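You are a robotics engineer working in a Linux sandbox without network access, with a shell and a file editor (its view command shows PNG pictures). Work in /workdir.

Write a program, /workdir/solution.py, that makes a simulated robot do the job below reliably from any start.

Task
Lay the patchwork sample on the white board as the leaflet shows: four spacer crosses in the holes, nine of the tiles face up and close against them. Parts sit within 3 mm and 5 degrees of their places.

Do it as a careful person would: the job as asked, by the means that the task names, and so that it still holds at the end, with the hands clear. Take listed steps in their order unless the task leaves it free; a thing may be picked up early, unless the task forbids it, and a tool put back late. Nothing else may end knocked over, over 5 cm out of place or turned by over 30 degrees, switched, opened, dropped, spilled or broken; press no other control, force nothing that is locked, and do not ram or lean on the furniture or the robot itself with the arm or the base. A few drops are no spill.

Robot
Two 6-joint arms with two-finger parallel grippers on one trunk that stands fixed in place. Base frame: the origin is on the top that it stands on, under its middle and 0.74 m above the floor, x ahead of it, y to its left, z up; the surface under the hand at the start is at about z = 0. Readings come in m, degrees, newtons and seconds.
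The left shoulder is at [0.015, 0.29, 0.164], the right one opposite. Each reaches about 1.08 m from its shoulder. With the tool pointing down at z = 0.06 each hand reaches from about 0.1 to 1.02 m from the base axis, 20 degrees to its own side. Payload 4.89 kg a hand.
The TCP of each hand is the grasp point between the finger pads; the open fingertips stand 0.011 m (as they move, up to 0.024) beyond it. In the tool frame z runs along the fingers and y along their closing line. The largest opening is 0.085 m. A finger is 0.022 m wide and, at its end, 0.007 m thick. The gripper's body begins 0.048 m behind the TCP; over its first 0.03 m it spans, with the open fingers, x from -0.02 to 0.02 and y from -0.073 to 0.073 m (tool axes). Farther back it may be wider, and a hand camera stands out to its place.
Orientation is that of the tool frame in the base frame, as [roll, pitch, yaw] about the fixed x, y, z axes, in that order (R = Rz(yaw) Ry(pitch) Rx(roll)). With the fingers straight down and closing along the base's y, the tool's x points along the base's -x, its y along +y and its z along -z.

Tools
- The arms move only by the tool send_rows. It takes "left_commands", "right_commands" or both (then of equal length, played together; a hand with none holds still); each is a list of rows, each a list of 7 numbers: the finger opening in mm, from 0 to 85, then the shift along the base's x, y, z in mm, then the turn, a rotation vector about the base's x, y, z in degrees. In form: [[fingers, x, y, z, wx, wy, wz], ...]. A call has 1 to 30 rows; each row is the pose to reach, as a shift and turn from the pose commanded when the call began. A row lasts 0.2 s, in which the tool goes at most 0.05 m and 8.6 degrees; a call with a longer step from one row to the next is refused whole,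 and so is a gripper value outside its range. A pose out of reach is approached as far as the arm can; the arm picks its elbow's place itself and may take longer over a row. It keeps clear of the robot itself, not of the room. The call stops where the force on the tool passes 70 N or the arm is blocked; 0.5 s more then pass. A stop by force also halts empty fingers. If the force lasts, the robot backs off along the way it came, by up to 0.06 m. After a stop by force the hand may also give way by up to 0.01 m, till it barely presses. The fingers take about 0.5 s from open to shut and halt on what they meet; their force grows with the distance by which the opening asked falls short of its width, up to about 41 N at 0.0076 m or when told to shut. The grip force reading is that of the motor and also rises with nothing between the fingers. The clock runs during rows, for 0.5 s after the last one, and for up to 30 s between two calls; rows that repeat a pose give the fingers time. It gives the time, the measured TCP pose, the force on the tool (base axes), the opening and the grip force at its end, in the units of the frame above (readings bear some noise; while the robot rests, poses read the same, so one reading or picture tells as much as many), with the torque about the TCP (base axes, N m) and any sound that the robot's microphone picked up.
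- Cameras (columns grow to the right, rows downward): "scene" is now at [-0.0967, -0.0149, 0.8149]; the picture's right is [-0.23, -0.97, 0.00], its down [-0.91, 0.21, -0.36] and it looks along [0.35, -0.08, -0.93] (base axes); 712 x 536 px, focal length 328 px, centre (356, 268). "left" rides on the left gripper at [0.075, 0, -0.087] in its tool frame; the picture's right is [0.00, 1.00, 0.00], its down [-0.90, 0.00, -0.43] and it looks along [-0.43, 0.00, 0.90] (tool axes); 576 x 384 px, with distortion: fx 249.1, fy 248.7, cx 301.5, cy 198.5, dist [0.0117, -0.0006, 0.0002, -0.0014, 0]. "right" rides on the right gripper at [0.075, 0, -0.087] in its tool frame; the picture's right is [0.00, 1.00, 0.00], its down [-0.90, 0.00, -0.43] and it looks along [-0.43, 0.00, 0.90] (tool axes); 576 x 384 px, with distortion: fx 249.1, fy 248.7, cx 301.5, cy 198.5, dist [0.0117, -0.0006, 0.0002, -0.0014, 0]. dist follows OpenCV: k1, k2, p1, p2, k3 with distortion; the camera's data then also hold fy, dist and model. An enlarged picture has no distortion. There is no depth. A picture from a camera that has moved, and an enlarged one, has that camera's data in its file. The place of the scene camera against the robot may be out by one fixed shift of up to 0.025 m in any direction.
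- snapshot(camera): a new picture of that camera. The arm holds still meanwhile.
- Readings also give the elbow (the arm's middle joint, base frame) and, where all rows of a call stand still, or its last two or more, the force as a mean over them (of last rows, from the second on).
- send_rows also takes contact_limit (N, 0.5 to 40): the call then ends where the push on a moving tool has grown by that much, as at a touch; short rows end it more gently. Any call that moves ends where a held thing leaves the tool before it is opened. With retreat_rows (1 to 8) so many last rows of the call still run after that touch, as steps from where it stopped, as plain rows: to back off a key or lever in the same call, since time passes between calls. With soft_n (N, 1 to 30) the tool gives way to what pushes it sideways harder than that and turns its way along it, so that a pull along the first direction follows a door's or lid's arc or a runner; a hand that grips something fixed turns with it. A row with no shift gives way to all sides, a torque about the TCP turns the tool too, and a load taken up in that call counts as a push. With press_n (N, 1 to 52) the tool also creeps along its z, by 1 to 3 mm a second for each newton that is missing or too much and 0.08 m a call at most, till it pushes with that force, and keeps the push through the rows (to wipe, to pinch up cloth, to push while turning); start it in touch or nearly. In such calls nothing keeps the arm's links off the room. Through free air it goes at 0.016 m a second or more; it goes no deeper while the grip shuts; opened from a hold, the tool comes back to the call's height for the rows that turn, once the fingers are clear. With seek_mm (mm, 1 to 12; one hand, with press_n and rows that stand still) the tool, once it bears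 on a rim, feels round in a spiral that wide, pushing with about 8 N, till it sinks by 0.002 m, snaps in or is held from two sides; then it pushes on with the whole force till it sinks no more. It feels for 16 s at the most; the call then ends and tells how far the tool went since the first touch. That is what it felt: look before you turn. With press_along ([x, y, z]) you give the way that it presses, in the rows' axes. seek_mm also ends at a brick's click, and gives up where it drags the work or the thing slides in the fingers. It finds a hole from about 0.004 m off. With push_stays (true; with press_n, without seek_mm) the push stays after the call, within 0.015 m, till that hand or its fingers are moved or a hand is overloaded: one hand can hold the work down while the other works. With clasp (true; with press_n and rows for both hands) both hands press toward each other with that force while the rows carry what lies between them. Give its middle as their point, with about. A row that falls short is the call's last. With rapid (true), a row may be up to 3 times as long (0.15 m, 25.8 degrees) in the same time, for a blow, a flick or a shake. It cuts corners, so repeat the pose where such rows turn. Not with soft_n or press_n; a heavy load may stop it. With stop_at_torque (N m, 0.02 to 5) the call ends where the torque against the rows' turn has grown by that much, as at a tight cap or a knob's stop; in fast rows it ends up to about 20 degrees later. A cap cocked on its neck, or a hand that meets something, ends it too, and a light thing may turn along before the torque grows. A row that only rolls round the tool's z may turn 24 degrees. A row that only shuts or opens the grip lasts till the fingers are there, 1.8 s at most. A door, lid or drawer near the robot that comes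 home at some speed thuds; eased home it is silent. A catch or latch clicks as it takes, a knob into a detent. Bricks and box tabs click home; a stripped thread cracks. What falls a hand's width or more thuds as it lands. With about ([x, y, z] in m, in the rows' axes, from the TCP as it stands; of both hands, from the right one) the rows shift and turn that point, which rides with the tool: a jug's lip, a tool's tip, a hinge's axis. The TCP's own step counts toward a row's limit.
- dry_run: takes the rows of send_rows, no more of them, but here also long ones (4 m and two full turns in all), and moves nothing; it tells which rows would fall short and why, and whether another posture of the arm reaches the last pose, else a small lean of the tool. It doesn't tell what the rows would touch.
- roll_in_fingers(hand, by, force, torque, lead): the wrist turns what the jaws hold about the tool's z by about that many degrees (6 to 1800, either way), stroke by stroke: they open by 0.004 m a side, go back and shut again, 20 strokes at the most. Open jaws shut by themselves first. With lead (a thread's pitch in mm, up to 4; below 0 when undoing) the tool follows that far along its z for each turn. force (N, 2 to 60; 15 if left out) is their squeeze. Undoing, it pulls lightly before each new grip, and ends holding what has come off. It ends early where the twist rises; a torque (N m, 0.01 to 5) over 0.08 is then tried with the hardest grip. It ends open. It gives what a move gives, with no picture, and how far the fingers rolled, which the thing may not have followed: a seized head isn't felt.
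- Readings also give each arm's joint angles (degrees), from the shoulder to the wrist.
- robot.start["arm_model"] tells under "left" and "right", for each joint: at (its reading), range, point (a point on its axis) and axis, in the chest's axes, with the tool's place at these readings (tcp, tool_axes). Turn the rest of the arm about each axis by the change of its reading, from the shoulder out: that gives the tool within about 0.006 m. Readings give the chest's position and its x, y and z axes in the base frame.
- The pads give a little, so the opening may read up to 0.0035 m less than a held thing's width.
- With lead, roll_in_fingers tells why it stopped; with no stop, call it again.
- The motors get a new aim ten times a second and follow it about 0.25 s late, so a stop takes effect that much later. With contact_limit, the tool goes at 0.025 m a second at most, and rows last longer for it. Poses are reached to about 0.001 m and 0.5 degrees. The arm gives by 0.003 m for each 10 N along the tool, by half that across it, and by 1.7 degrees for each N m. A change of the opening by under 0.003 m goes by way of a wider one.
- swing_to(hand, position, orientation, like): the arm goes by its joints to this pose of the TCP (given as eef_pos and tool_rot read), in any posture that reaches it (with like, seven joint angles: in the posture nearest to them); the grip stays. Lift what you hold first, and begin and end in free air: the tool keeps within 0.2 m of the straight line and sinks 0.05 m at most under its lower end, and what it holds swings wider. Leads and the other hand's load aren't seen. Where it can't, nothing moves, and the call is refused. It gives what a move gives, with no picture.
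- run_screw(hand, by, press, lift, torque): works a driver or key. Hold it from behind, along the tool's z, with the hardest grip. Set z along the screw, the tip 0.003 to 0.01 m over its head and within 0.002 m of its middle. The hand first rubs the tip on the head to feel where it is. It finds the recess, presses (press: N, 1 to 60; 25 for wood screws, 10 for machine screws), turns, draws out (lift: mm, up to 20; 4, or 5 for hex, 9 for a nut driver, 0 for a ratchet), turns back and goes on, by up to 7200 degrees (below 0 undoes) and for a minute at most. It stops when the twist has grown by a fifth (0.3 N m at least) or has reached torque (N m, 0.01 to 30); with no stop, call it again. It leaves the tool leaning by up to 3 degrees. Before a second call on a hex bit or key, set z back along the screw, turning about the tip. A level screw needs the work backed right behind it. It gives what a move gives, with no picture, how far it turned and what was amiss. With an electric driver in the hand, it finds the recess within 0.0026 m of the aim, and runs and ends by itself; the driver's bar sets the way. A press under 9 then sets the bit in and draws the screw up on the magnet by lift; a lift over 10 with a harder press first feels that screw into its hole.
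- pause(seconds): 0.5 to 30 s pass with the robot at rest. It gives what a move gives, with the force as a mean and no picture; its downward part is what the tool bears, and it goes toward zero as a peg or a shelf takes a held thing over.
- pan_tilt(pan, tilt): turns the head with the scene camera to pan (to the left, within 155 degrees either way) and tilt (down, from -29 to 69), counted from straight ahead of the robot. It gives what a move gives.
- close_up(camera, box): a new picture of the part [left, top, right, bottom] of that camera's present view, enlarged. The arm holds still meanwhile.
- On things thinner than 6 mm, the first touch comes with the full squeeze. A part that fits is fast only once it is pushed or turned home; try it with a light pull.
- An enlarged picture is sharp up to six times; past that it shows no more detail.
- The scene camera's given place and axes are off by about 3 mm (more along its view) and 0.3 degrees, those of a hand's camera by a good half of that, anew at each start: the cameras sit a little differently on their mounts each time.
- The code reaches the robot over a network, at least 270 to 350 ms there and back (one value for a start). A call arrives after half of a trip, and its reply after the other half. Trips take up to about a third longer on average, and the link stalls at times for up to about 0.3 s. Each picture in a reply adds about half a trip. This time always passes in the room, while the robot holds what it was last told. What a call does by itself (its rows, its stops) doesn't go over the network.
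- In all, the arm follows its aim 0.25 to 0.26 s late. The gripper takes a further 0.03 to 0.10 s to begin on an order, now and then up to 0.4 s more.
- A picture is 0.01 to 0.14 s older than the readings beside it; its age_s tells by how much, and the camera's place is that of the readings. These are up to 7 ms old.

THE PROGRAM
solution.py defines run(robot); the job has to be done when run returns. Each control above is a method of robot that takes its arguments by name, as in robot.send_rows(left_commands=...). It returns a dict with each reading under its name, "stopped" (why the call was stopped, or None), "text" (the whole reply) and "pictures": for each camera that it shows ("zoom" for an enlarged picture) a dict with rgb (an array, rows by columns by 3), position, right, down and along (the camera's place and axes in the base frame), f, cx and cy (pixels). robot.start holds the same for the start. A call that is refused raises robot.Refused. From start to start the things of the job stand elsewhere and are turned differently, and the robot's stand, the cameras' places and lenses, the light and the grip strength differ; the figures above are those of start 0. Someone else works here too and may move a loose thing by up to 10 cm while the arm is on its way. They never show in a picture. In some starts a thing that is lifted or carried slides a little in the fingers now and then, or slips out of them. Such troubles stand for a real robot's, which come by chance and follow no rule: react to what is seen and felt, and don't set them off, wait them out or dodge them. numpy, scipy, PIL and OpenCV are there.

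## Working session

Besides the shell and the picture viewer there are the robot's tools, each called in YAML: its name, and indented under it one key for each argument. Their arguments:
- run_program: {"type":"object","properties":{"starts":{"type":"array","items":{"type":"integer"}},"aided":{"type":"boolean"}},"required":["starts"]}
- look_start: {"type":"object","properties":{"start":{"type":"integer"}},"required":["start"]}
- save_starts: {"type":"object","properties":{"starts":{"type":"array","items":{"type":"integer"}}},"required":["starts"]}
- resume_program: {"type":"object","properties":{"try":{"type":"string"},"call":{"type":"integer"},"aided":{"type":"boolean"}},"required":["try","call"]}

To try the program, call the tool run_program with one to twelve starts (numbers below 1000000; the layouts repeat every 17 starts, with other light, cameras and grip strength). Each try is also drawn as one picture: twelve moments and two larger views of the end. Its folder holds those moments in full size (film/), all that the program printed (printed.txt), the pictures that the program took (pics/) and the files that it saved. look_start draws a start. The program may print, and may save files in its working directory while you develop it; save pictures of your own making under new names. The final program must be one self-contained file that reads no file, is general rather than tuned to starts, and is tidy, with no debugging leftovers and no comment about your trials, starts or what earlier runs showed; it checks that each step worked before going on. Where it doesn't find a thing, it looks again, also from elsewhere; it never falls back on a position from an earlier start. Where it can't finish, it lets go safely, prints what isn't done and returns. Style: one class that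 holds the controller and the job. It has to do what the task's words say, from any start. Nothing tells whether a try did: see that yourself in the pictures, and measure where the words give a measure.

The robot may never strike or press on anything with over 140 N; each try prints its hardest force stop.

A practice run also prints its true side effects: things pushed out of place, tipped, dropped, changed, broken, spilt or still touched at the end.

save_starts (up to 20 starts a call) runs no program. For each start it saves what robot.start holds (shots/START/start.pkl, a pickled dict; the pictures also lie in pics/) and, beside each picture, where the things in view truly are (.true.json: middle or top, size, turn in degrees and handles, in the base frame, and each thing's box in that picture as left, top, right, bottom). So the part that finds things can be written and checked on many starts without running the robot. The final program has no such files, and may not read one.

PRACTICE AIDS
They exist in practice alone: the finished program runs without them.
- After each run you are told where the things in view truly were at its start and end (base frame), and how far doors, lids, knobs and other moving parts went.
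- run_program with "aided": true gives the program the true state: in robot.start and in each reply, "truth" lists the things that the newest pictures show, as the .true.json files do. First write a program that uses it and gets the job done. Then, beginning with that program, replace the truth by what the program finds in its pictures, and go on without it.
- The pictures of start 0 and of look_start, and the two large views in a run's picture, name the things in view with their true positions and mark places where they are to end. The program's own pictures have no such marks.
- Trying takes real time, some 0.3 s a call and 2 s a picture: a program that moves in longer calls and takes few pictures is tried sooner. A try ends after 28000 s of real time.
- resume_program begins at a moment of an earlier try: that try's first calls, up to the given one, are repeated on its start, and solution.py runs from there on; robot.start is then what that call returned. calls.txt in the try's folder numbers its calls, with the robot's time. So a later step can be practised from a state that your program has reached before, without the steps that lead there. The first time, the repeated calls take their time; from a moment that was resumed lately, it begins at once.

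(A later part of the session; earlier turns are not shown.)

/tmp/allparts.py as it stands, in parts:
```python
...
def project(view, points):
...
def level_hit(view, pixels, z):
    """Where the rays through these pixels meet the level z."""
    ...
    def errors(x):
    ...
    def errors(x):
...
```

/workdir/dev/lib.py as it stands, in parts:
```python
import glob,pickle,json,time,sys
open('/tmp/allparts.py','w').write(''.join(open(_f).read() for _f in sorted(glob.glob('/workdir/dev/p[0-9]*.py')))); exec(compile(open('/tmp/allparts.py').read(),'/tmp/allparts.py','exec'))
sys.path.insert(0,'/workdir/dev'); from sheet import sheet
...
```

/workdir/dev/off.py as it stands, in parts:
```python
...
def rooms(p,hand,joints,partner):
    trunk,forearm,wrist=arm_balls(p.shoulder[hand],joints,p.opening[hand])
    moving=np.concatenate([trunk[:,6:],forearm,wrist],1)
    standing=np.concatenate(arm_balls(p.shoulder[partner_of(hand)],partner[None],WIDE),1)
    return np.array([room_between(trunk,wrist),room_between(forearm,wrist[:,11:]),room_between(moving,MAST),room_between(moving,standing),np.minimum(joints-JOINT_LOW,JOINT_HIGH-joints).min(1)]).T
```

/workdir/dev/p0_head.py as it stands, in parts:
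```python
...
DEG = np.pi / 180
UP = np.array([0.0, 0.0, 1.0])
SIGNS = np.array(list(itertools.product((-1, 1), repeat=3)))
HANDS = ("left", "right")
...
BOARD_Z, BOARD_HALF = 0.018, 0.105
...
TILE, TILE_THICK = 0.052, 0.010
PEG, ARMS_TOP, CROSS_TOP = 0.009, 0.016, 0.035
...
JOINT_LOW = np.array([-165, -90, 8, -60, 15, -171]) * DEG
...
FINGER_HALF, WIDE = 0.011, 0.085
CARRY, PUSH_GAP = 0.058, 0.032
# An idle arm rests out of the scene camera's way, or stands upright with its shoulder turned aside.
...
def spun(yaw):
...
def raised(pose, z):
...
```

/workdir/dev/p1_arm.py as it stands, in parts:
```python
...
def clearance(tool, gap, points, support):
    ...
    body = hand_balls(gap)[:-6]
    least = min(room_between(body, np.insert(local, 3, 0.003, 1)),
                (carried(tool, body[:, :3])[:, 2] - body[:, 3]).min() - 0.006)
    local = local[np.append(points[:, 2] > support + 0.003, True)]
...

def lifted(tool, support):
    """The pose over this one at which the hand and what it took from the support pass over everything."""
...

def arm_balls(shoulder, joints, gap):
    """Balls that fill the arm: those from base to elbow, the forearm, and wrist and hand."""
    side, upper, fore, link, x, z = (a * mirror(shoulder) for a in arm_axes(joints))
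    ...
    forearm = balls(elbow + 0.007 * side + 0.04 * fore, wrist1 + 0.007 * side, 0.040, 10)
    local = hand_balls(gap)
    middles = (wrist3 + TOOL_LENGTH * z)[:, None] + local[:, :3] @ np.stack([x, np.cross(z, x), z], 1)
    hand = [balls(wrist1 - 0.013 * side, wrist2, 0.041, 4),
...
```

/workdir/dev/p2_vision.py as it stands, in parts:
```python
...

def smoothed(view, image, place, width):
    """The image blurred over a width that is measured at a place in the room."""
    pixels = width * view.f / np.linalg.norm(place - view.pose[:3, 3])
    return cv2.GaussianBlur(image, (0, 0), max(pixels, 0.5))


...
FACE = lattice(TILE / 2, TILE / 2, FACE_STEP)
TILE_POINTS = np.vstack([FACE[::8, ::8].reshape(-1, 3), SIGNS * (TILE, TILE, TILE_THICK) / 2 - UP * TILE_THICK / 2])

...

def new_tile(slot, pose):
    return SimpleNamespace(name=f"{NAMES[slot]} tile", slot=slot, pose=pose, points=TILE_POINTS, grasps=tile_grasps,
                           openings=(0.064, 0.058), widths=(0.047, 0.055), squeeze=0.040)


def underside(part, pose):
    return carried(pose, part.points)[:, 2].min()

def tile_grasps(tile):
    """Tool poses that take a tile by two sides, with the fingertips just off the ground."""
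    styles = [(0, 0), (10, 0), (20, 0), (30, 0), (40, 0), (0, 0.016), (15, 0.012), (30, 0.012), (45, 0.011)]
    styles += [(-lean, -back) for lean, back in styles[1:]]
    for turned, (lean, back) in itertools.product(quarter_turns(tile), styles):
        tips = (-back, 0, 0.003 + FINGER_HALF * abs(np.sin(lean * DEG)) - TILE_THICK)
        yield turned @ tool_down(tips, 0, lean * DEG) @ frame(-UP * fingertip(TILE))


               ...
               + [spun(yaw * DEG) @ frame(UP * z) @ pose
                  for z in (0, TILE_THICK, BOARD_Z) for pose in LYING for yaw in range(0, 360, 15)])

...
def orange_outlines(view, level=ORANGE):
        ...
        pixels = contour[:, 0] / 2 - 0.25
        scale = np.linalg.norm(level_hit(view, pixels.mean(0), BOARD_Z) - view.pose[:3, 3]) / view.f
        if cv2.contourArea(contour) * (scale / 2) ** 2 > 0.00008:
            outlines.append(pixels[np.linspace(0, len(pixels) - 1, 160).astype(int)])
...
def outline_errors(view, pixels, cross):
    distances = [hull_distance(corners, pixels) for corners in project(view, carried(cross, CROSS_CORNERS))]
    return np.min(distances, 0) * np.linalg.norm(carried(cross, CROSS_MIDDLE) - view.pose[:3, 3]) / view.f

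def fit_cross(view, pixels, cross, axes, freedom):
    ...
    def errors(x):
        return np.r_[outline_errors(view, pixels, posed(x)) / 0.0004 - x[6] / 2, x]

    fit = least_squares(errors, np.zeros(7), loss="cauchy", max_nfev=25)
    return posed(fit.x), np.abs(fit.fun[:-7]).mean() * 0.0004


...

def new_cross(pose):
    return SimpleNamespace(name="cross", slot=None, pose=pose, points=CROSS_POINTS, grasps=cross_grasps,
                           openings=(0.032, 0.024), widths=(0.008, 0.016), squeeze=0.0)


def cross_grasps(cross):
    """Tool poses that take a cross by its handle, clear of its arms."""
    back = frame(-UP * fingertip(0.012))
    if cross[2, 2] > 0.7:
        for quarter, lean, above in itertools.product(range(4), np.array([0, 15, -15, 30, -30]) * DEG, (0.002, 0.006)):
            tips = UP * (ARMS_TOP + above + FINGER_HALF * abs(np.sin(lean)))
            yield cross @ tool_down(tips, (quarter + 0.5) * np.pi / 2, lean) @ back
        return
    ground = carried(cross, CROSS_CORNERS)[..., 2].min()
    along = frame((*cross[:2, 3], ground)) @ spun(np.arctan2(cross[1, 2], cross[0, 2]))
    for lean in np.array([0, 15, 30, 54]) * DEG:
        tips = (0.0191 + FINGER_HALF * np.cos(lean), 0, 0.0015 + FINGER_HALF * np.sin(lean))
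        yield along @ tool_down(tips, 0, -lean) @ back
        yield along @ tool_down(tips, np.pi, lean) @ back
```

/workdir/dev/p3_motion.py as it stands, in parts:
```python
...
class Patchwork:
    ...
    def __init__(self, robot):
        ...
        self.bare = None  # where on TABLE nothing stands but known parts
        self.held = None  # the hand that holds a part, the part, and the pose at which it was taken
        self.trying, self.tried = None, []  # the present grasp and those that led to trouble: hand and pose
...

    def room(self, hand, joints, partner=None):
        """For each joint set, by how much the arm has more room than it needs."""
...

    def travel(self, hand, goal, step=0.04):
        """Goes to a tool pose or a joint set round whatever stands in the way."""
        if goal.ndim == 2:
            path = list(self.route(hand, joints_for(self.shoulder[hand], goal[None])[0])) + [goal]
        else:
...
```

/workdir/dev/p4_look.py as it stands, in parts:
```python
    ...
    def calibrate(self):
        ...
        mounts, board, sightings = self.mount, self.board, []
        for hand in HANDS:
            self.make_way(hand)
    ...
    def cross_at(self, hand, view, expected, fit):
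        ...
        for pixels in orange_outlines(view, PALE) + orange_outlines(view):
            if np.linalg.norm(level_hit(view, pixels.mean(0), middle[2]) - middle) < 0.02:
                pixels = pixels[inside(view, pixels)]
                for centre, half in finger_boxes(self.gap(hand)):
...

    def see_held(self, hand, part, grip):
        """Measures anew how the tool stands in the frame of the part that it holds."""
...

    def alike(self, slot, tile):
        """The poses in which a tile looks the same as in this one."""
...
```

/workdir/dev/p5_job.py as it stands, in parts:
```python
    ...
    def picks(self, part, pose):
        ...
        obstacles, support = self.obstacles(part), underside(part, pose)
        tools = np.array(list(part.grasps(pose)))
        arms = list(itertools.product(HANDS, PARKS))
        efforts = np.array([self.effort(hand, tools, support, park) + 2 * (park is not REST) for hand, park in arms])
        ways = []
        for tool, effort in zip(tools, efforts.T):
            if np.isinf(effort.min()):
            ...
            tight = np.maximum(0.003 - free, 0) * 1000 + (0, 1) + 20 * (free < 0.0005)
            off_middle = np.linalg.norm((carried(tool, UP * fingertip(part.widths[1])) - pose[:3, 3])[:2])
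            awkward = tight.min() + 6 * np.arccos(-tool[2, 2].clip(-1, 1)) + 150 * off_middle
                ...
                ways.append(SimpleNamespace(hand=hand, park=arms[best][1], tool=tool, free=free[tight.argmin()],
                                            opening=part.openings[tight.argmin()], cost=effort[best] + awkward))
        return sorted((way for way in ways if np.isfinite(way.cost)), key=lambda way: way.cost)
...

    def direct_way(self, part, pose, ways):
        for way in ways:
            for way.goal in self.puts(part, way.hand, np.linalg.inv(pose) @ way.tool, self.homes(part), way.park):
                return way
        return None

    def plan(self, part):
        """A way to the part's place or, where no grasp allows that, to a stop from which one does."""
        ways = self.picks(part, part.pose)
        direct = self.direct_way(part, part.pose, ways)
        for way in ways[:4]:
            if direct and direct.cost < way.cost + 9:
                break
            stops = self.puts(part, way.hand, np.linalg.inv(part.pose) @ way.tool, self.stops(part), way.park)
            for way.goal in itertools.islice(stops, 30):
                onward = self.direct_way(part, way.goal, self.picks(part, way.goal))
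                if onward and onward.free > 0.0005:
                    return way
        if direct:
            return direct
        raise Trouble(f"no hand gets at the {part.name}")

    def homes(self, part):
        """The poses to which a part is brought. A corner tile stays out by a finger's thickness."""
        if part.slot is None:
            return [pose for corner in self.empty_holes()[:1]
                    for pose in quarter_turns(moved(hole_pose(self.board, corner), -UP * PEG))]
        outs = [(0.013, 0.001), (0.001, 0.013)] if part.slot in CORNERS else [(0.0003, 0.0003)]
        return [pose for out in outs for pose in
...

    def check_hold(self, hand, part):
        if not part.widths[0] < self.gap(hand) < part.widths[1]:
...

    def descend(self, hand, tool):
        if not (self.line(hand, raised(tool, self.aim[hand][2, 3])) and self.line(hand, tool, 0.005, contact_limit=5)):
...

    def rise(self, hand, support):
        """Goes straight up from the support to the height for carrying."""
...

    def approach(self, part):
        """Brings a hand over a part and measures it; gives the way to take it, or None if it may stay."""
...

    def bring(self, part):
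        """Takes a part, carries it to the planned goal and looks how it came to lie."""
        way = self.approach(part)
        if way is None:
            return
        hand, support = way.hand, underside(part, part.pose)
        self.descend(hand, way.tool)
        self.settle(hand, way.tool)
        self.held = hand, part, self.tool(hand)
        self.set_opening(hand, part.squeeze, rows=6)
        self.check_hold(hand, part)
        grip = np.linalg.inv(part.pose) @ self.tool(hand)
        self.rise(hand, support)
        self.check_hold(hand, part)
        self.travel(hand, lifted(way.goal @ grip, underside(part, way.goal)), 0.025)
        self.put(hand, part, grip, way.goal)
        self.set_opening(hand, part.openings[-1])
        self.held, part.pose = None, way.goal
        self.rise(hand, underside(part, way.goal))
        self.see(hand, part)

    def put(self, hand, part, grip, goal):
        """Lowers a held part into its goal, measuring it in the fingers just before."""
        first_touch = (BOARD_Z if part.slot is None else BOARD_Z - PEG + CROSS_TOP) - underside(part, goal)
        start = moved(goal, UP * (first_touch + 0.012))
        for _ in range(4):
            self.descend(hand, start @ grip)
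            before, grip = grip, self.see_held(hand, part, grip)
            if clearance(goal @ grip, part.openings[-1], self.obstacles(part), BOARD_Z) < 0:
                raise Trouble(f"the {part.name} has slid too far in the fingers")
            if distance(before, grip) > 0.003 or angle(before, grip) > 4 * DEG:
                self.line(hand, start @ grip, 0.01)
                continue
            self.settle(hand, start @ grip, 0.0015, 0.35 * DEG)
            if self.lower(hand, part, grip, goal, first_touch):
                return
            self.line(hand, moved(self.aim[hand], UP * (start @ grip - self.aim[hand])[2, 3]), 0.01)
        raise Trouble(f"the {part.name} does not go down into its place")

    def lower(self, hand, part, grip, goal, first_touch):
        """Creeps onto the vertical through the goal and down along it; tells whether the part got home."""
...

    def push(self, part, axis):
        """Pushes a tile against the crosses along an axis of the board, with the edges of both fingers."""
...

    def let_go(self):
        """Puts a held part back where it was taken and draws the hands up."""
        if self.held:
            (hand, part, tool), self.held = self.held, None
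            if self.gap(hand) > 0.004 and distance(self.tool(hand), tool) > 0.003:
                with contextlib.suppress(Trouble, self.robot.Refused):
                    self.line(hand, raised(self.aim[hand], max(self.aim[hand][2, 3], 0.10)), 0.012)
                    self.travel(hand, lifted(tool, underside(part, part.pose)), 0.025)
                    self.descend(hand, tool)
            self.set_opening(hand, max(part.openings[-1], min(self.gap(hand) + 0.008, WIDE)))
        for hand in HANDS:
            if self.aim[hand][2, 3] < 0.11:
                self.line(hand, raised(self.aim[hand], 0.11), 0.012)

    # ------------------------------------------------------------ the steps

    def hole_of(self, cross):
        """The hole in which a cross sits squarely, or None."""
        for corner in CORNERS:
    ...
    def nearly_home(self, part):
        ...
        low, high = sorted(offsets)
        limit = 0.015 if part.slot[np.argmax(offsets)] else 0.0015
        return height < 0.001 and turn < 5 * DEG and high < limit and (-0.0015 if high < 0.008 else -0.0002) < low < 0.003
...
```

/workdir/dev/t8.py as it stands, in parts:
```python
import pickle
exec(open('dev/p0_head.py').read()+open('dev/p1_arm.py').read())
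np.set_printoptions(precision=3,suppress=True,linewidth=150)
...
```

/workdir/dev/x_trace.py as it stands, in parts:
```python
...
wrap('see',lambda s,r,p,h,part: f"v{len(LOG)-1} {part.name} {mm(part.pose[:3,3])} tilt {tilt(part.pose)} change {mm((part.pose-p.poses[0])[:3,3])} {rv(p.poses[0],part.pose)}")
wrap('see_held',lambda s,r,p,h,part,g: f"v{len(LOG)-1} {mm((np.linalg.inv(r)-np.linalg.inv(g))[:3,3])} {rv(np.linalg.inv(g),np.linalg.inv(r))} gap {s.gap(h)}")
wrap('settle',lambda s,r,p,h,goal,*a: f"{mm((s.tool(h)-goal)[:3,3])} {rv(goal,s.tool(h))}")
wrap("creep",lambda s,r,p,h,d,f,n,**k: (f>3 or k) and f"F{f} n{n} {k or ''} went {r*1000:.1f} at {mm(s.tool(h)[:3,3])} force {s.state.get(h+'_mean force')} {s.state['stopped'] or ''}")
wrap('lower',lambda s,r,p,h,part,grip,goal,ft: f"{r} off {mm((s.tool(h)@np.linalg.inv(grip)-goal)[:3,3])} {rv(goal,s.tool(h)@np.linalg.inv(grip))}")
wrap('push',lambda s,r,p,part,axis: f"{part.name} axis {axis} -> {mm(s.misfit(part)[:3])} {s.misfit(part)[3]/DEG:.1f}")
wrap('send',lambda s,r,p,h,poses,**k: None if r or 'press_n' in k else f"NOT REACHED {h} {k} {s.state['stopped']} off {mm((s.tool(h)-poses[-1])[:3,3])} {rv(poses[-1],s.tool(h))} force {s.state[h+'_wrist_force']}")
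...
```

View /workdir/view/a.png

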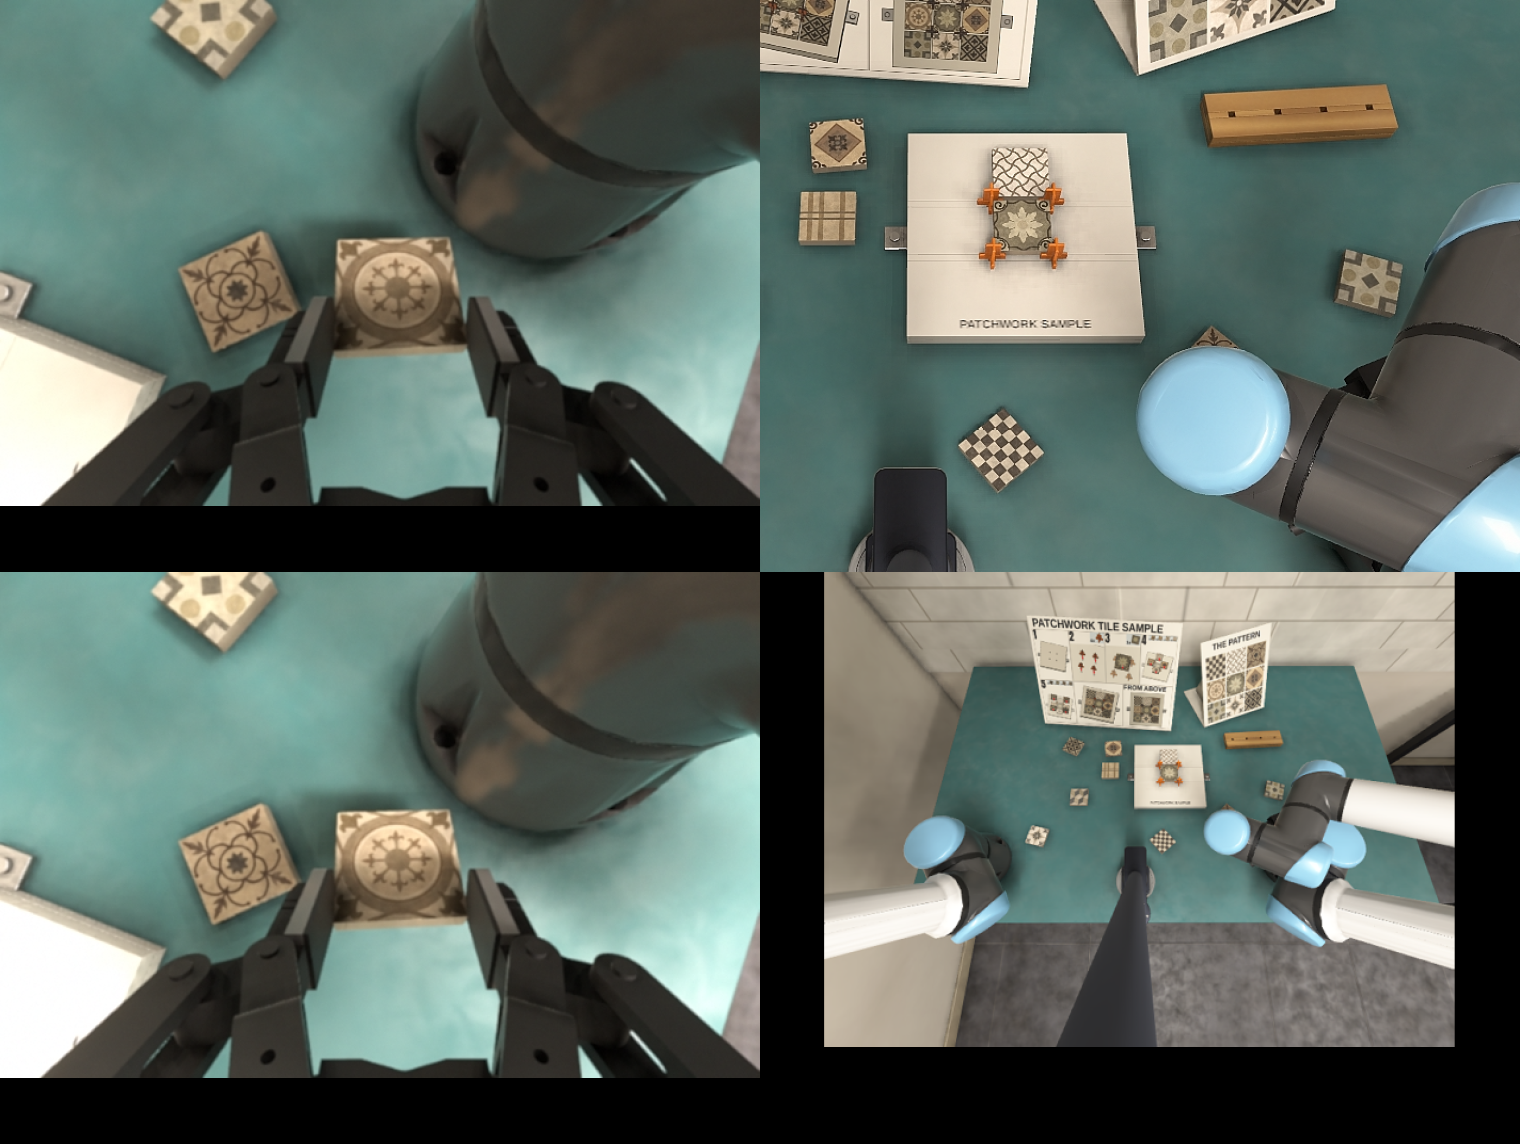

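```bash
cd /workdir
python3 - <<'E'
def sub(f,a,b):
    s=open(f).read(); assert s.count(a)==1,(f,a,s.count(a)); open(f,'w').write(s.replace(a,b))
def between(f,a,b,new):
    s=open(f).read(); i=s.index(a); j=s.index(b,i) if b else len(s); open(f,'w').write(s[:i]+new+s[j:])
H='dev/p0_head.py'; A='dev/p1_arm.py'; V='dev/p2_vision.py'; K='dev/p4_look.py'; J='dev/p5_job.py'; M='dev/p3_motion.py'
sub(H,'CARRY, PUSH_GAP = 0.058, 0.032','CARRY, PUSH_GAP = 0.064, 0.032')
sub(A,'def arm_balls(shoulder, joints, gap):\n    """Balls that fill the arm: those from base to elbow, the forearm, and wrist and hand."""',
      'def arm_balls(shoulder, joints, local):\n    """Balls that fill the arm: from foot to elbow, the forearm, and the wrist with those of the tool frame."""')
sub(A,'    local = hand_balls(gap)\n    middles','    middles')
between(A,'def lifted(','def arm_balls','''def lowest(tools, local):
    """The height of the lowest point of balls in the tool frame."""
    return (carried(tools, local[:, :3])[..., 2] - local[:, 3]).min(-1)


def lifted(tool, support):
    """The pose over this one at which the hand and what it took from the support pass over everything."""
    return moved(tool, UP * (CARRY - min(support, lowest(tool, hand_balls(TILE)[:-6]))))


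''')
sub(A,'''    least = min(room_between(body, np.insert(local, 3, 0.003, 1)),
                (carried(tool, body[:, :3])[:, 2] - body[:, 3]).min() - 0.006)''','''    least = min(room_between(body, np.insert(local, 3, 0.003, 1)), lowest(tool, body) - 0.006)''')
# vision
between(V,'def tile_grasps','\n\n# -----','''def tile_grasps(tile):
    """Tool poses that take a tile by two sides, with the fingertips just off the ground, and their costs."""
    styles = [(0, 0), (10, 0), (20, 0), (30, 0), (40, 0), (0, 0.016), (15, 0.012), (30, 0.012), (45, 0.011)]
    styles += [(-lean, -back) for lean, back in styles[1:]]
    for turned, (lean, back) in itertools.product(quarter_turns(tile), styles):
        tips = (-back, 0, 0.003 + FINGER_HALF * abs(np.sin(lean * DEG)) - TILE_THICK)
        yield turned @ tool_down(tips, 0, lean * DEG) @ frame(-UP * fingertip(TILE)), abs(lean) / 10 + abs(back) * 200
''')
between(V,'def cross_grasps',None,'''def cross_grasps(cross):
    """Tool poses that take a cross by its handle, clear of its arms, and their costs."""
    back = frame(-UP * fingertip(0.012))
    if cross[2, 2] > 0.7:
        for turned, lean, above in itertools.product(quarter_turns(cross), (0, 15, -15, 30, -30), (0.002, 0.006)):
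            tips = UP * (ARMS_TOP + above + FINGER_HALF * abs(np.sin(lean * DEG)))
            yield turned @ tool_down(tips, np.pi / 4, lean * DEG) @ back, abs(lean) / 10
        return
    ground = carried(cross, CROSS_CORNERS)[..., 2].min()
    along = frame((*cross[:2, 3], ground)) @ spun(np.arctan2(cross[1, 2], cross[0, 2]))
    for lean in np.array([0, 15, 30, 42, 54]) * DEG:
        tips = (0.0191 + FINGER_HALF * np.cos(lean), 0, 0.0015 + FINGER_HALF * np.sin(lean))
        yield along @ tool_down(tips, np.pi, lean) @ back, 2 - 2 * lean
        yield along @ tool_down(tips, 0, -lean) @ back, 3 + 2 * lean  # the camera sees less of the cross
''')
sub(V,'''        return np.r_[outline_errors(view, pixels, posed(x)) / 0.0004 - x[6] / 2, x]

    fit = least_squares(errors, np.zeros(7), loss="cauchy", max_nfev=25)
    return posed(fit.x), np.abs(fit.fun[:-7]).mean() * 0.0004
''','''        return np.r_[np.arcsinh(outline_errors(view, pixels, posed(x)) / 0.0002 - x[6] / 2) / 3, x]

    cross = posed(least_squares(errors, np.zeros(7), max_nfev=25).x)
    return cross, np.abs(outline_errors(view, pixels, cross)).mean()
''')
sub(V,'for z in (0, TILE_THICK, BOARD_Z) for pose in LYING','for z in (0, TILE_THICK, BOARD_Z, BOARD_Z + TILE_THICK)\n                  for pose in LYING')
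sub(V,'''pose
                  for z in (0, TILE_THICK, BOARD_Z, B''','''pose for z in (0, TILE_THICK, BOARD_Z, B''')
sub(V,'points=TILE_POINTS, grasps=tile_grasps,\n                           openings','points=TILE_POINTS,\n                           grasps=tile_grasps, openings')
# motion
sub(M,"self.held = None  # the hand that holds a part, the part, and the pose at which it was taken","self.held = None  # the hand that holds a part, the part, the tool in its frame, and where it was taken")
between(M,'    def room(','    def travel(','''    def load(self, hand):
        """Balls in the tool frame that fill the hand and the corners of what it holds."""
        local = hand_balls(self.opening[hand])
        if self.held and self.held.hand == hand:
            corners = carried(np.linalg.inv(self.held.grip), self.held.part.corners)
            local = np.vstack([local, np.insert(corners, 3, 0.002, 1)])
        return local

    def room(self, hand, joints, partner=None):
        """For each joint set, by how much the arm has more room than it needs."""
        other = partner_of(hand)
        partner = self.joints(other) if partner is None else partner
        trunk, forearm, wrist = arm_balls(self.shoulder[hand], joints, self.load(hand))
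        moving = np.concatenate([trunk[:, 6:], forearm, wrist], 1)
        standing = np.concatenate(arm_balls(self.shoulder[other], partner[None], hand_balls(WIDE)), 1)
        rooms = [room_between(trunk, wrist) - 0.037,
                 room_between(forearm, wrist[:, 11:]) - 0.020,
                 room_between(moving, MAST) - 0.010,
                 room_between(moving, standing) - 0.034,
                 0.68 - (np.abs(moving[..., 1]) + moving[..., 3]).max(1),
                 np.minimum(joints - JOINT_LOW, JOINT_HIGH - joints).min(1)]
        rooms += [room_to_sign(moving, pose, size) - 0.012 for pose, size in self.signs]
        return np.nan_to_num(np.min(rooms, 0), nan=-1.0)

    def route(self, hand, goal):
        """A free path of tool poses to a joint set: straight if possible, else by way of one stop."""
        shoulder, start, load = self.shoulder[hand], self.joints(hand), self.load(hand)
        ends = np.array([start, goal])
        tools = tool_poses(shoulder, ends)
        needed = min(0.0, self.room(hand, ends).min()) - 0.003
        floor = min(lowest(tools, load).min(), 0.1)

        def leg(first, last):
            for joints in (straight_joints(shoulder, first, last, 300), np.linspace(first, last, 300)):
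                if self.room(hand, joints[::8]).min() > needed and np.abs(np.diff(joints, axis=0)).max() < 2 * DEG:
                    poses = tool_poses(shoulder, joints)
                    sag = np.maximum(floor - lowest(poses, load), 0)
                    if sag.max() < 0.03:
                        poses[:, 2, 3] += sag
                        return list(poses)
            return []

        path = leg(start, goal)
        if path:
            return path
        places = np.array(list(itertools.product((0.2, 0.28, 0.36), np.arange(-0.42, 0.43, 0.07),
                                                 (0.10, 0.16, 0.25, 0.35, 0.45))))
        places = places[np.argsort(np.linalg.norm(places[:, None] - tools[:, :3, 3], axis=2).sum(1))]
        stops = joints_for(shoulder, np.array([tool_down(place, 0) for place in places]))
        stops = np.array([np.r_[stop[:5], roll] for stop in stops for roll in (ends[:, 5].mean(), *ends[:, 5])])
        for stop in stops[self.room(hand, stops) > 0]:
            there = leg(start, stop)
            onward = there and leg(stop, goal)
            if onward:
                return there + onward
        raise Trouble(f"the {hand} arm finds no free way")

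''')
sub(M,"path = list(self.route(hand, joints_for(self.shoulder[hand], goal[None])[0])) + [goal]","path = self.route(hand, joints_for(self.shoulder[hand], goal[None])[0]) + [goal]")
sub(V,'''TILE_POINTS = np.vstack([FACE[::8, ::8].reshape(-1, 3), SIGNS * (TILE, TILE, TILE_THICK) / 2 - UP * TILE_THICK / 2])''',
'''TILE_CORNERS = SIGNS * (TILE, TILE, TILE_THICK) / 2 - UP * TILE_THICK / 2
TILE_POINTS = np.vstack([FACE[::8, ::8].reshape(-1, 3), TILE_CORNERS])''')
between(V,'def new_tile','def underside','''def new_tile(slot, pose):
    return SimpleNamespace(name=f"{NAMES[slot]} tile", slot=slot, pose=pose, points=TILE_POINTS, corners=TILE_CORNERS,
                           grasps=tile_grasps, openings=(0.064, 0.058), widths=(0.047, 0.055), squeeze=0.040)


''')
between(V,'def new_cross','def cross_grasps','''def new_cross(pose):
    return SimpleNamespace(name="cross", slot=None, pose=pose, points=CROSS_POINTS, corners=CROSS_CORNERS[:, ::7].reshape(-1, 3),
                           grasps=cross_grasps, openings=(0.032, 0.024), widths=(0.008, 0.016), squeeze=0.0)


''')
# looking
between(K,'    def see_held','    def alike','''    def see_held(self):
        """Measures anew how the held part sits in the fingers; tells whether it sits as it did."""
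        def fit(pixels):
            return fit_cross(view, pixels, expected, self.tool(hand), [0.002, 0.001, 0.002, 0.01, 0.15, 0.03])

        hand, part = self.held.hand, self.held.part
        self.check_hold()
        expected = self.tool(hand) @ np.linalg.inv(self.held.grip)
        if part.slot is None:
            view = self.look(hand, carried(expected, CROSS_MIDDLE) + SIGNS * 0.018)
            pose, error = self.cross_at(hand, view, expected, fit)
            good = error < 0.0006
        else:
            view = self.look(hand, carried(expected, SIGNS * (0.036, 0.036, 0.008)))
            pose, score = fit_face(view, self.faces[part.slot], expected)
            good = score > 0.7
        if not good:
            raise Trouble(f"the {part.name} does not sit in the fingers as expected")
        self.held.grip = np.linalg.inv(pose) @ self.tool(hand)
        return distance(pose, expected) < 0.003 and angle(pose, expected) < 4 * DEG

''')
# job
sub(J,"        tools = np.array(list(part.grasps(pose)))\n","        tools, costs = map(np.array, zip(*part.grasps(pose)))\n")
sub(J,"for tool, effort in zip(tools, efforts.T):","for tool, effort in zip(tools, (efforts + costs).T):")
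between(J,"            off_middle =","            for hand in HANDS:","")
sub(J,"cost=effort[best] + awkward))","cost=effort[best] + tight.min()))")
between(J,'    def direct_way','    def homes','''    def direct_way(self, part, pose, ways):
        """The first of these ways to take a part from which it can be put in its place."""
        for way in ways:
            for goal in self.puts(part, way.hand, np.linalg.inv(pose) @ way.tool, self.homes(part), way.park):
                return SimpleNamespace(**vars(way), goal=goal)
        return None

    def plan(self, part):
        """A way to the part's place or, where that is much easier, to a stop at which it is taken anew."""
        ways = self.picks(part, part.pose)
        best = self.direct_way(part, part.pose, ways)
        least = best.cost if best else np.inf
        for way in ways[:3]:
            stops = self.puts(part, way.hand, np.linalg.inv(part.pose) @ way.tool, self.stops(part), way.park)
            for stop in itertools.islice(stops, 12):
                if least < way.cost + 10:
                    break
                onward = self.direct_way(part, stop, self.picks(part, stop))
                if onward and way.cost + onward.cost + 6 < least:
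                    best, least = SimpleNamespace(**vars(way), goal=stop), way.cost + onward.cost + 6
        if not best:
            raise Trouble(f"no hand gets at the {part.name}")
        return best

''')
sub(J,"[(0.013, 0.001), (0.001, 0.013)]","[(0.016, 0.001), (0.001, 0.016)]")
sub(J,"limit = 0.015 if","limit = 0.018 if")
between(J,'    def check_hold','    def descend','''    def check_hold(self):
        gap, part = self.gap(self.held.hand), self.held.part
        if not part.widths[0] < gap < part.widths[1]:
            raise Trouble(f"the fingers are {gap * 1000:.0f} mm apart and do not hold the {part.name}")

''')
between(J,'    def rise','    def approach','''    def rise(self, hand, support, aside=np.zeros(3)):
        """Goes up from the support to the height for carrying, at first aslant if it has to step aside."""
        top = moved(lifted(self.aim[hand], support), aside)
        knee = [moved(self.aim[hand], aside + UP * np.linalg.norm(aside))] if aside.any() else []
        if not all(self.line(hand, pose, 0.012) for pose in knee + [top]):
            raise Trouble(f"the {hand} hand was stopped on its way up: {self.state['stopped'] or 'it fell short'}")

    def sidestep(self, part):
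        """The level shift with which a part rises past the mast and the feet of the arms."""
        aside, points = np.zeros(3), carried(part.pose, part.points)[:, :2]
        for post, radius in [(np.zeros(2), 0.085)] + [(shoulder[:2], 0.108) for shoulder in self.shoulder.values()]:
            away = points.mean(0) - post
            aside[:2] += away / np.linalg.norm(away) * max(radius - np.linalg.norm(points - post, axis=1).min(), 0)
        return aside

''')
between(J,'    def bring','    def push','''    def bring(self, part):
        """Takes a part, carries it to the planned goal and looks how it came to lie."""
        way = self.approach(part)
        if way is None:
            return
        hand, aside = way.hand, self.sidestep(part)
        self.descend(hand, way.tool)
        self.settle(hand, way.tool)
        self.held = SimpleNamespace(hand=hand, part=part, grip=np.linalg.inv(part.pose) @ self.tool(hand))
        self.set_opening(hand, part.squeeze, rows=6)
        self.check_hold()
        self.held.grip = np.linalg.inv(part.pose) @ self.tool(hand)
        self.rise(hand, underside(part, part.pose), aside)
        part.pose = moved(part.pose, aside)
        self.put(way.goal)
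        self.see(hand, part)

    def put(self, goal):
        """Carries the held part over its goal, measures it in the fingers, lowers it and lets go."""
        hand, part = self.held.hand, self.held.part
        support = underside(part, goal)
        first_touch = (BOARD_Z if part.slot is None else BOARD_Z - PEG + CROSS_TOP) - support
        self.see_held()
        for _ in range(3):
            for _ in range(3):
                self.travel(hand, lifted(goal @ self.held.grip, support), 0.025)
                if self.see_held():
                    break
            if clearance(goal @ self.held.grip, part.openings[-1], self.obstacles(part), BOARD_Z) < 0:
                raise Trouble(f"the {part.name} has slid too far in the fingers")
            start = moved(goal, UP * (first_touch + 0.012)) @ self.held.grip
            self.descend(hand, start)
            self.settle(hand, start, 0.0015, 0.35 * DEG)
            if self.lower(goal, first_touch):
                self.set_opening(hand, part.openings[-1])
                self.held, part.pose = None, goal
                return self.rise(hand, support)
            self.line(hand, raised(self.aim[hand], lifted(goal @ self.held.grip, support)[2, 3]), 0.01)
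        raise Trouble(f"the {part.name} does not go down into its place")

    def lower(self, goal, first_touch):
        """Creeps onto the vertical through the goal and down along it; tells whether the held part got home."""
        def to_go():
            return (goal - self.tool(hand) @ np.linalg.inv(self.held.grip))[:3, 3]

        def home(within):
            self.check_hold()
            return -to_go()[2] < within

        hand = self.held.hand
        for _ in range(8):
            if -to_go()[2] < first_touch + 0.003:
                break
            self.creep(hand, (*to_go()[:2], -0.003), 3, 2)
        for force in (3, 6):
            for _ in range(10):
                if self.creep(hand, -UP, force, int(np.clip(-to_go()[2] * 1000, 3, 20))) < 0.001:
                    break
            if home(0.002):
                return True
        if self.held.part.slot is None and not home(0.004):
            self.creep(hand, -UP, 8, 4, seek_mm=4)
        return home(0.004)

''')
between(J,'    def let_go','    # ------------------------------------------------------------ the steps','''    def let_go(self):
        """Puts a held part back where it was taken and draws the hands up."""
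        if self.held:
            hand, part = self.held.hand, self.held.part
            tool = part.pose @ self.held.grip
            if self.gap(hand) > 0.004 and distance(self.tool(hand), tool) > 0.003:
                with contextlib.suppress(Trouble, self.robot.Refused):
                    above = lifted(tool, underside(part, part.pose))
                    self.line(hand, raised(self.aim[hand], max(self.aim[hand][2, 3], above[2, 3])), 0.012)
                    self.travel(hand, above, 0.025)
                    self.descend(hand, tool)
            self.set_opening(hand, max(part.openings[-1], min(self.gap(hand) + 0.008, WIDE)))
            self.held = None
        for hand in HANDS:
            if self.aim[hand][2, 3] < 0.11:
                self.line(hand, raised(self.aim[hand], 0.11), 0.012)

''')
T='dev/x_trace.py'
between(T,"wrap('see_held'","wrap('settle'",'''_sh=Patchwork.see_held
def see_held(s):
    g=s.held.grip; ok=_sh(s); r=s.held.grip; h=s.held.hand
    TR.append(f"{s.state['time_s']:6.1f} #{s.robot.n} held v{len(LOG)-1} {mm((np.linalg.inv(r)-np.linalg.inv(g))[:3,3])} {rv(np.linalg.inv(g),np.linalg.inv(r))} gap {s.gap(h)} F {s.state.get(h+'_mean force')}")
    LOG[-1]['grip']=g
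    return ok
Patchwork.see_held=see_held
''')
between(T,"wrap('lower'","wrap('push'",'''wrap('lower',lambda s,r,p,goal,ft: f"{r} off {mm((s.tool(s.held.hand)@np.linalg.inv(s.held.grip)-goal)[:3,3])} {rv(goal,s.tool(s.held.hand)@np.linalg.inv(s.held.grip))}")
''')
sub('dev/off.py',"arm_balls(p.shoulder[hand],joints,p.opening[hand])","arm_balls(p.shoulder[hand],joints,p.load(hand))")
sub('dev/off.py',"partner[None],WIDE)","partner[None],hand_balls(WIDE))")
E
cat > /tmp/a.py <<'E'
import sys; sys.path.insert(0,'/workdir/dev')
from off import *
G=[np.linalg.inv(c)@t for c in (LYING[0],LYING[1],np.eye(4)) for t,_ in cross_grasps(c)]
for run,ids in (('012_start3',(25,28,31,32,42,59,69,70,73)),('011_start0',(33,34,37,40,42)),('012_start0',(25,39))):
  L=load(f'/workdir/runs/{run}/log.pkl')
  for i in ids:
    v=L['views'][i]; me=SimpleNamespace(gap=lambda h:v.gap,tool=lambda h:v.tool)
    res=[]
    for k,g in enumerate(G[:30]):
        e=v.tool@np.linalg.inv(g)
        res.append(Patchwork.cross_at(me,0,v,e,lambda px:(e,np.abs(outline_errors(v,px,e)).mean()))[1])
    k=int(np.argmin(res)); e0=v.tool@np.linalg.inv(G[k]); out=[]
    for off in ((0,0,0),(.004,0,0),(0,0,.005)):
      e=v.tool@moved(np.linalg.inv(G[k]),off)
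      for n in range(3):
        e,err=Patchwork.cross_at(me,0,v,e,lambda px:fit_cross(v,px,e,v.tool,[0.002,0.001,0.002,0.01,0.15,0.03]))
        a,b=np.linalg.inv(v.tool)@e,np.linalg.inv(G[k])
        if n!=1: out.append(f"({(a-b)[0,3]*1e3:.1f},{(a-b)[2,3]*1e3:.1f},{turn_between(b,a)[1]/DEG:.1f})")
      out.append('|')
    print(run,i,k,f"{res[k]*1e3:.2f}->{err*1e3:.2f}",*out)
E
python3 /tmp/a.py
```

```text
012_start3 25 9 0.28->0.10 (0.3,0.4,1.7) (0.1,0.7,1.6) | (0.8,-0.3,2.1) (0.2,0.6,1.6) | (-0.7,1.9,0.9) (-0.0,0.9,1.5) |
012_start3 28 0 0.53->0.05 (-1.4,0.8,1.0) (-2.0,1.4,-0.2) | (-0.4,-0.0,2.9) (-1.6,1.1,0.6) | (-2.6,1.9,-1.3) (-2.4,1.8,-1.0) |
012_start3 31 8 0.78->0.50 (0.4,0.4,2.1) (0.4,0.4,2.2) | (1.6,-1.2,2.7) (1.5,-1.1,2.6) | (-2.0,3.6,1.4) (-1.8,3.3,1.5) |
012_start3 32 8 0.91->0.43 (6.5,5.1,15.0) (6.5,5.6,15.3) | (1.4,-1.3,2.3) (7.7,3.7,15.4) | (4.4,8.8,15.0) (4.3,9.2,15.3) |
012_start3 42 0 0.30->0.04 (-1.2,1.1,0.3) (-1.9,1.7,-0.8) | (-0.1,0.2,2.5) (-1.5,1.4,-0.2) | (-2.2,2.1,-1.3) (-2.1,2.0,-1.1) |
012_start3 59 8 1.03->0.81 (3.4,3.2,7.7) (0.8,1.9,2.4) | (2.4,-0.3,3.1) (1.9,0.3,2.8) | (-1.1,4.5,1.8) (-1.1,4.4,1.7) |Traceback (most recent call last):
  File "/tmp/a.py", line 17, in <module>
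    a,b=np.linalg.inv(v.tool)@e,np.linalg.inv(G[k])
        ~~~~~~~~~~~~~~~~~~~~~^~
ValueError: matmul: Input operand 1 does not have enough dimensions (has 0, gufunc core with signature (n?,k),(k,m?)->(n?,m?) requires 1)
```

```bash
cd /workdir && cat > dev/ed.py <<'E'
def sub(f,a,b):
    s=open(f).read(); assert s.count(a)==1,(f,a,s.count(a)); open(f,'w').write(s.replace(a,b))
def between(f,a,b,new):
    s=open(f).read(); i=s.index(a); j=s.index(b,i) if b else len(s); open(f,'w').write(s[:i]+new+s[j:])
H,A,V,M,K,J,T=['/workdir/dev/'+n+'.py' for n in 'p0_head p1_arm p2_vision p3_motion p4_look p5_job x_trace'.split()]
E
cd dev && python3 - <<'E'
from ed import *
between(V,"    for lean in np.array([0, 15, 30, 42, 54])",None,'''    for yaw, lean in np.array([(0, 54), (0, 42), (0, 30), (0, 15), (0, 0), (180, 0)]) * DEG:
        tips = (0.0191 + FINGER_HALF * np.cos(lean), 0, 0.0015 + FINGER_HALF * np.sin(lean))
        yield along @ tool_down(tips, yaw, -lean) @ back, 2 - 2 * lean
''')
sub(K,'''            if np.linalg.norm(level_hit(view, pixels.mean(0), middle[2]) - middle) < 0.02:
''','''            if np.linalg.norm(pixels.mean(0) - project(view, middle)) * pixel_size(view, middle) < 0.02:
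''')
sub(V,'''def smoothed(view, image, place, width):
    """The image blurred over a width that is measured at a place in the room."""
    pixels = width * view.f / np.linalg.norm(place - view.pose[:3, 3])
    return cv2.GaussianBlur(image, (0, 0), max(pixels, 0.5))
''','''def pixel_size(view, place):
    return np.linalg.norm(place - view.pose[:3, 3]) / view.f


def smoothed(view, image, place, width):
    """The image blurred over a width that is measured at a place in the room."""
    return cv2.GaussianBlur(image, (0, 0), max(width / pixel_size(view, place), 0.5))
''')
sub(V,'''        scale = np.linalg.norm(level_hit(view, pixels.mean(0), BOARD_Z) - view.pose[:3, 3]) / view.f
''','''        scale = pixel_size(view, level_hit(view, pixels.mean(0), BOARD_Z))
''')
sub(V,"np.min(distances, 0) * np.linalg.norm(carried(cross, CROSS_MIDDLE) - view.pose[:3, 3]) / view.f","np.min(distances, 0) * pixel_size(view, carried(cross, CROSS_MIDDLE))")
E
cd ..; sed -i 's/(25,28,31,32,42,59,69,70,73)/(25,28,42,69,70,73)/; s/G\[:30\]/G[:20]/' /tmp/a.py; python3 /tmp/a.py
```

```text
012_start3 25 0 0.28->0.10 (0.3,0.4,1.7) (0.1,0.7,1.6) | (0.8,-0.3,2.1) (0.2,0.6,1.6) | (-0.7,1.9,0.9) (-0.0,0.9,1.5) |
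012_start3 28 5 0.53->0.05 (-1.4,0.8,1.0) (-2.0,1.4,-0.2) | (-0.4,-0.0,2.9) (-1.6,1.1,0.6) | (-2.6,1.9,-1.3) (-2.4,1.8,-1.0) |
012_start3 42 5 0.30->0.04 (-1.2,1.1,0.3) (-1.9,1.7,-0.8) | (-0.1,0.2,2.5) (-1.5,1.4,-0.2) | (-2.2,2.1,-1.3) (-2.1,2.0,-1.1) |
012_start3 69 1 0.72->0.13 (-4.0,3.2,-8.6) (-4.7,4.4,-9.4) | (-3.5,2.5,-8.2) (-4.7,4.3,-9.3) | (-4.9,4.7,-9.2) (-4.8,4.6,-9.4) |
012_start3 70 4 0.35->0.09 (0.3,1.1,-4.2) (1.4,3.2,-10.0) | (3.7,3.5,-14.4) (3.8,6.8,-25.0) | (-0.2,8.7,-14.5) (-0.1,12.3,-26.1) |
012_start3 73 13 0.33->0.09 (-0.8,0.9,-2.2) (-1.0,1.5,-1.9) | (-0.2,-0.3,-2.8) (-0.8,1.0,-2.2) | (-1.7,3.1,-1.1) (-1.4,2.3,-1.5) |
011_start0 33 0 0.33->0.12 (0.6,0.2,2.0) (0.4,0.4,2.0) | (1.0,-0.5,2.4) (0.5,0.3,2.0) | (-0.6,1.9,1.1) (0.3,0.6,1.9) |
011_start0 34 9 0.17->0.07 (0.2,-0.0,0.3) (0.3,-0.2,0.3) | (4.1,1.6,-20.3) (3.8,1.1,-20.1) | (-3.8,-0.4,11.2) (-3.8,-0.5,10.7) |
011_start0 37 13 0.35->0.12 (-1.0,0.9,-2.2) (-1.3,1.6,-1.8) | (-0.4,-0.2,-2.8) (-1.1,1.2,-2.0) | (-1.9,3.1,-1.0) (-1.6,2.4,-1.4) |
011_start0 40 13 0.43->0.13 (-1.3,1.0,-2.8) (-1.8,1.9,-2.3) | (-0.7,-0.4,-3.5) (-1.5,1.3,-2.7) | (-2.4,3.3,-1.4) (-2.2,3.0,-1.7) |
011_start0 42 13 0.42->0.12 (-1.3,1.0,-2.6) (-1.8,2.1,-2.1) | (-0.7,-0.2,-3.2) (-1.5,1.5,-2.4) | (-2.3,3.4,-1.4) (-2.2,3.0,-1.6) |
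012_start0 25 13 0.40->0.09 (-0.9,0.9,-2.4) (-1.2,1.6,-2.0) | (-0.3,-0.4,-3.0) (-1.0,1.2,-2.3) | (-1.9,3.2,-1.2) (-1.6,2.5,-1.6) |
012_start0 39 5 2.21->1.40 (4.2,-6.9,-29.5) (4.6,-6.3,-29.2) | (4.6,8.4,23.2) (4.7,9.2,25.6) | (0.5,12.5,21.3) (0.8,12.9,23.5) |
```

```bash
cd /workdir/dev && python3 - <<'E'
from ed import *
between(V,"    def errors(x):\n        return np.r_[np.arcsinh","def find_cross",'''    def misses(x):
        return outline_errors(view, pixels, posed(x)) - x[6] * 0.0003

    best = least_squares(lambda x: np.r_[np.arcsinh(misses(x) / 0.0002) / 2, x], np.zeros(7), max_nfev=25).x
    return posed(best), np.abs(misses(best)).mean() + abs(best[6]) * 0.00005


''')
E
cd ..; cat > /tmp/a.py <<'E'
import sys; sys.path.insert(0,'/workdir/dev')
from off import *
G=[np.linalg.inv(c)@t for c in (LYING[0],LYING[1],np.eye(4)) for t,_ in cross_grasps(c)]
for run,ids in (('012_start3',{25:0,28:5,42:5,69:0,70:0,73:13}),('011_start0',{33:0,34:0,37:13,40:13,42:13}),('012_start0',{25:13,39:8})):
  L=load(f'/workdir/runs/{run}/log.pkl')
  for i,k in ids.items():
    v=L['views'][i]; me=SimpleNamespace(gap=lambda h:v.gap,tool=lambda h:v.tool); out=[]
    for off in ((0,0,0),(.004,0,0),(0,0,.005)):
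      e=v.tool@moved(np.linalg.inv(G[k]),off)
      for n in range(3):
        e,err=Patchwork.cross_at(me,0,v,e,lambda px:fit_cross(v,px,e,v.tool,[0.002,0.001,0.002,0.01,0.15,0.03]))
        a,b=np.linalg.inv(v.tool)@e,np.linalg.inv(G[k])
        if n!=1: out.append(f"({(a-b)[0,3]*1e3:.1f},{(a-b)[2,3]*1e3:.1f},{turn_between(b,a)[1]/DEG:.1f})")
      out.append(f'{err*1e3:.2f}|')
    print(run,i,k,*out)
E
python3 /tmp/a.py
```

```text
012_start3 25 0 (0.8,-0.4,1.6) (0.9,-0.5,1.6) 0.10| (1.2,-1.1,1.7) (0.9,-0.6,1.6) 0.10| (-0.2,1.1,1.2) (0.7,-0.3,1.6) 0.09|
012_start3 28 5 (-1.2,0.5,0.2) (-1.7,1.0,-0.3) 0.05| (-0.3,-0.4,1.1) (-1.4,0.7,-0.1) 0.05| (-2.4,1.8,-1.1) (-2.1,1.4,-0.8) 0.04|
012_start3 42 5 (-1.0,0.7,-0.2) (-1.5,1.3,-0.7) 0.04| (-0.1,-0.1,0.5) (-1.3,1.1,-0.5) 0.05| (-2.1,2.0,-1.2) (-1.8,1.6,-1.0) 0.04|
012_start3 69 0 (1.7,-0.3,2.7) (1.9,-0.5,2.7) 0.14| (2.1,-1.0,2.8) (1.9,-0.6,2.7) 0.14| (0.7,1.4,2.3) (1.6,-0.2,2.7) 0.13|
012_start3 70 0 (2.0,-0.6,5.6) (2.1,-0.6,5.6) 0.05| (1.9,-0.1,4.0) (2.0,-0.5,5.6) 0.05| (-0.3,2.6,5.6) (-0.3,2.6,5.6) 0.05|
012_start3 73 13 (-0.0,0.4,-1.1) (-0.1,0.5,-1.1) 0.10| (0.7,-0.6,-1.1) (0.1,0.2,-1.1) 0.11| (-1.3,2.4,-1.0) (-0.5,1.2,-1.1) 0.10|
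011_start0 33 0 (1.2,-0.9,1.9) (1.4,-1.2,2.0) 0.10| (1.6,-1.5,2.1) (1.5,-1.3,2.1) 0.10| (0.3,0.5,1.6) (1.3,-1.1,2.0) 0.10|
011_start0 34 0 (1.4,-0.1,2.5) (1.8,-0.6,3.6) 0.08| (1.7,-1.7,2.1) (2.8,-1.8,3.3) 0.08| (0.3,0.5,1.5) (1.3,0.1,3.1) 0.08|
011_start0 37 13 (-0.0,0.3,-0.8) (-0.1,0.4,-0.8) 0.14| (0.7,-0.8,-0.8) (0.2,-0.0,-0.8) 0.14| (-1.3,2.3,-0.7) (-0.5,1.0,-0.8) 0.14|
011_start0 40 13 (-0.2,0.4,-1.0) (-0.4,0.6,-1.1) 0.14| (0.6,-0.8,-1.0) (-0.1,0.1,-1.0) 0.15| (-1.7,2.6,-0.9) (-1.0,1.5,-1.0) 0.14|
011_start0 42 13 (-0.4,0.6,-1.1) (-0.7,1.0,-1.1) 0.14| (0.4,-0.6,-1.1) (-0.4,0.6,-1.1) 0.14| (-1.7,2.7,-1.0) (-1.1,1.7,-1.0) 0.13|
012_start0 25 13 (-0.1,0.5,-1.1) (-0.3,0.7,-1.2) 0.10| (0.7,-0.7,-1.1) (-0.1,0.3,-1.2) 0.11| (-1.4,2.5,-1.1) (-0.7,1.3,-1.2) 0.10|Traceback (most recent call last):
  File "/tmp/a.py", line 12, in <module>
    a,b=np.linalg.inv(v.tool)@e,np.linalg.inv(G[k])
        ~~~~~~~~~~~~~~~~~~~~~^~
ValueError: matmul: Input operand 1 does not have enough dimensions (has 0, gufunc core with signature (n?,k),(k,m?)->(n?,m?) requires 1)
```

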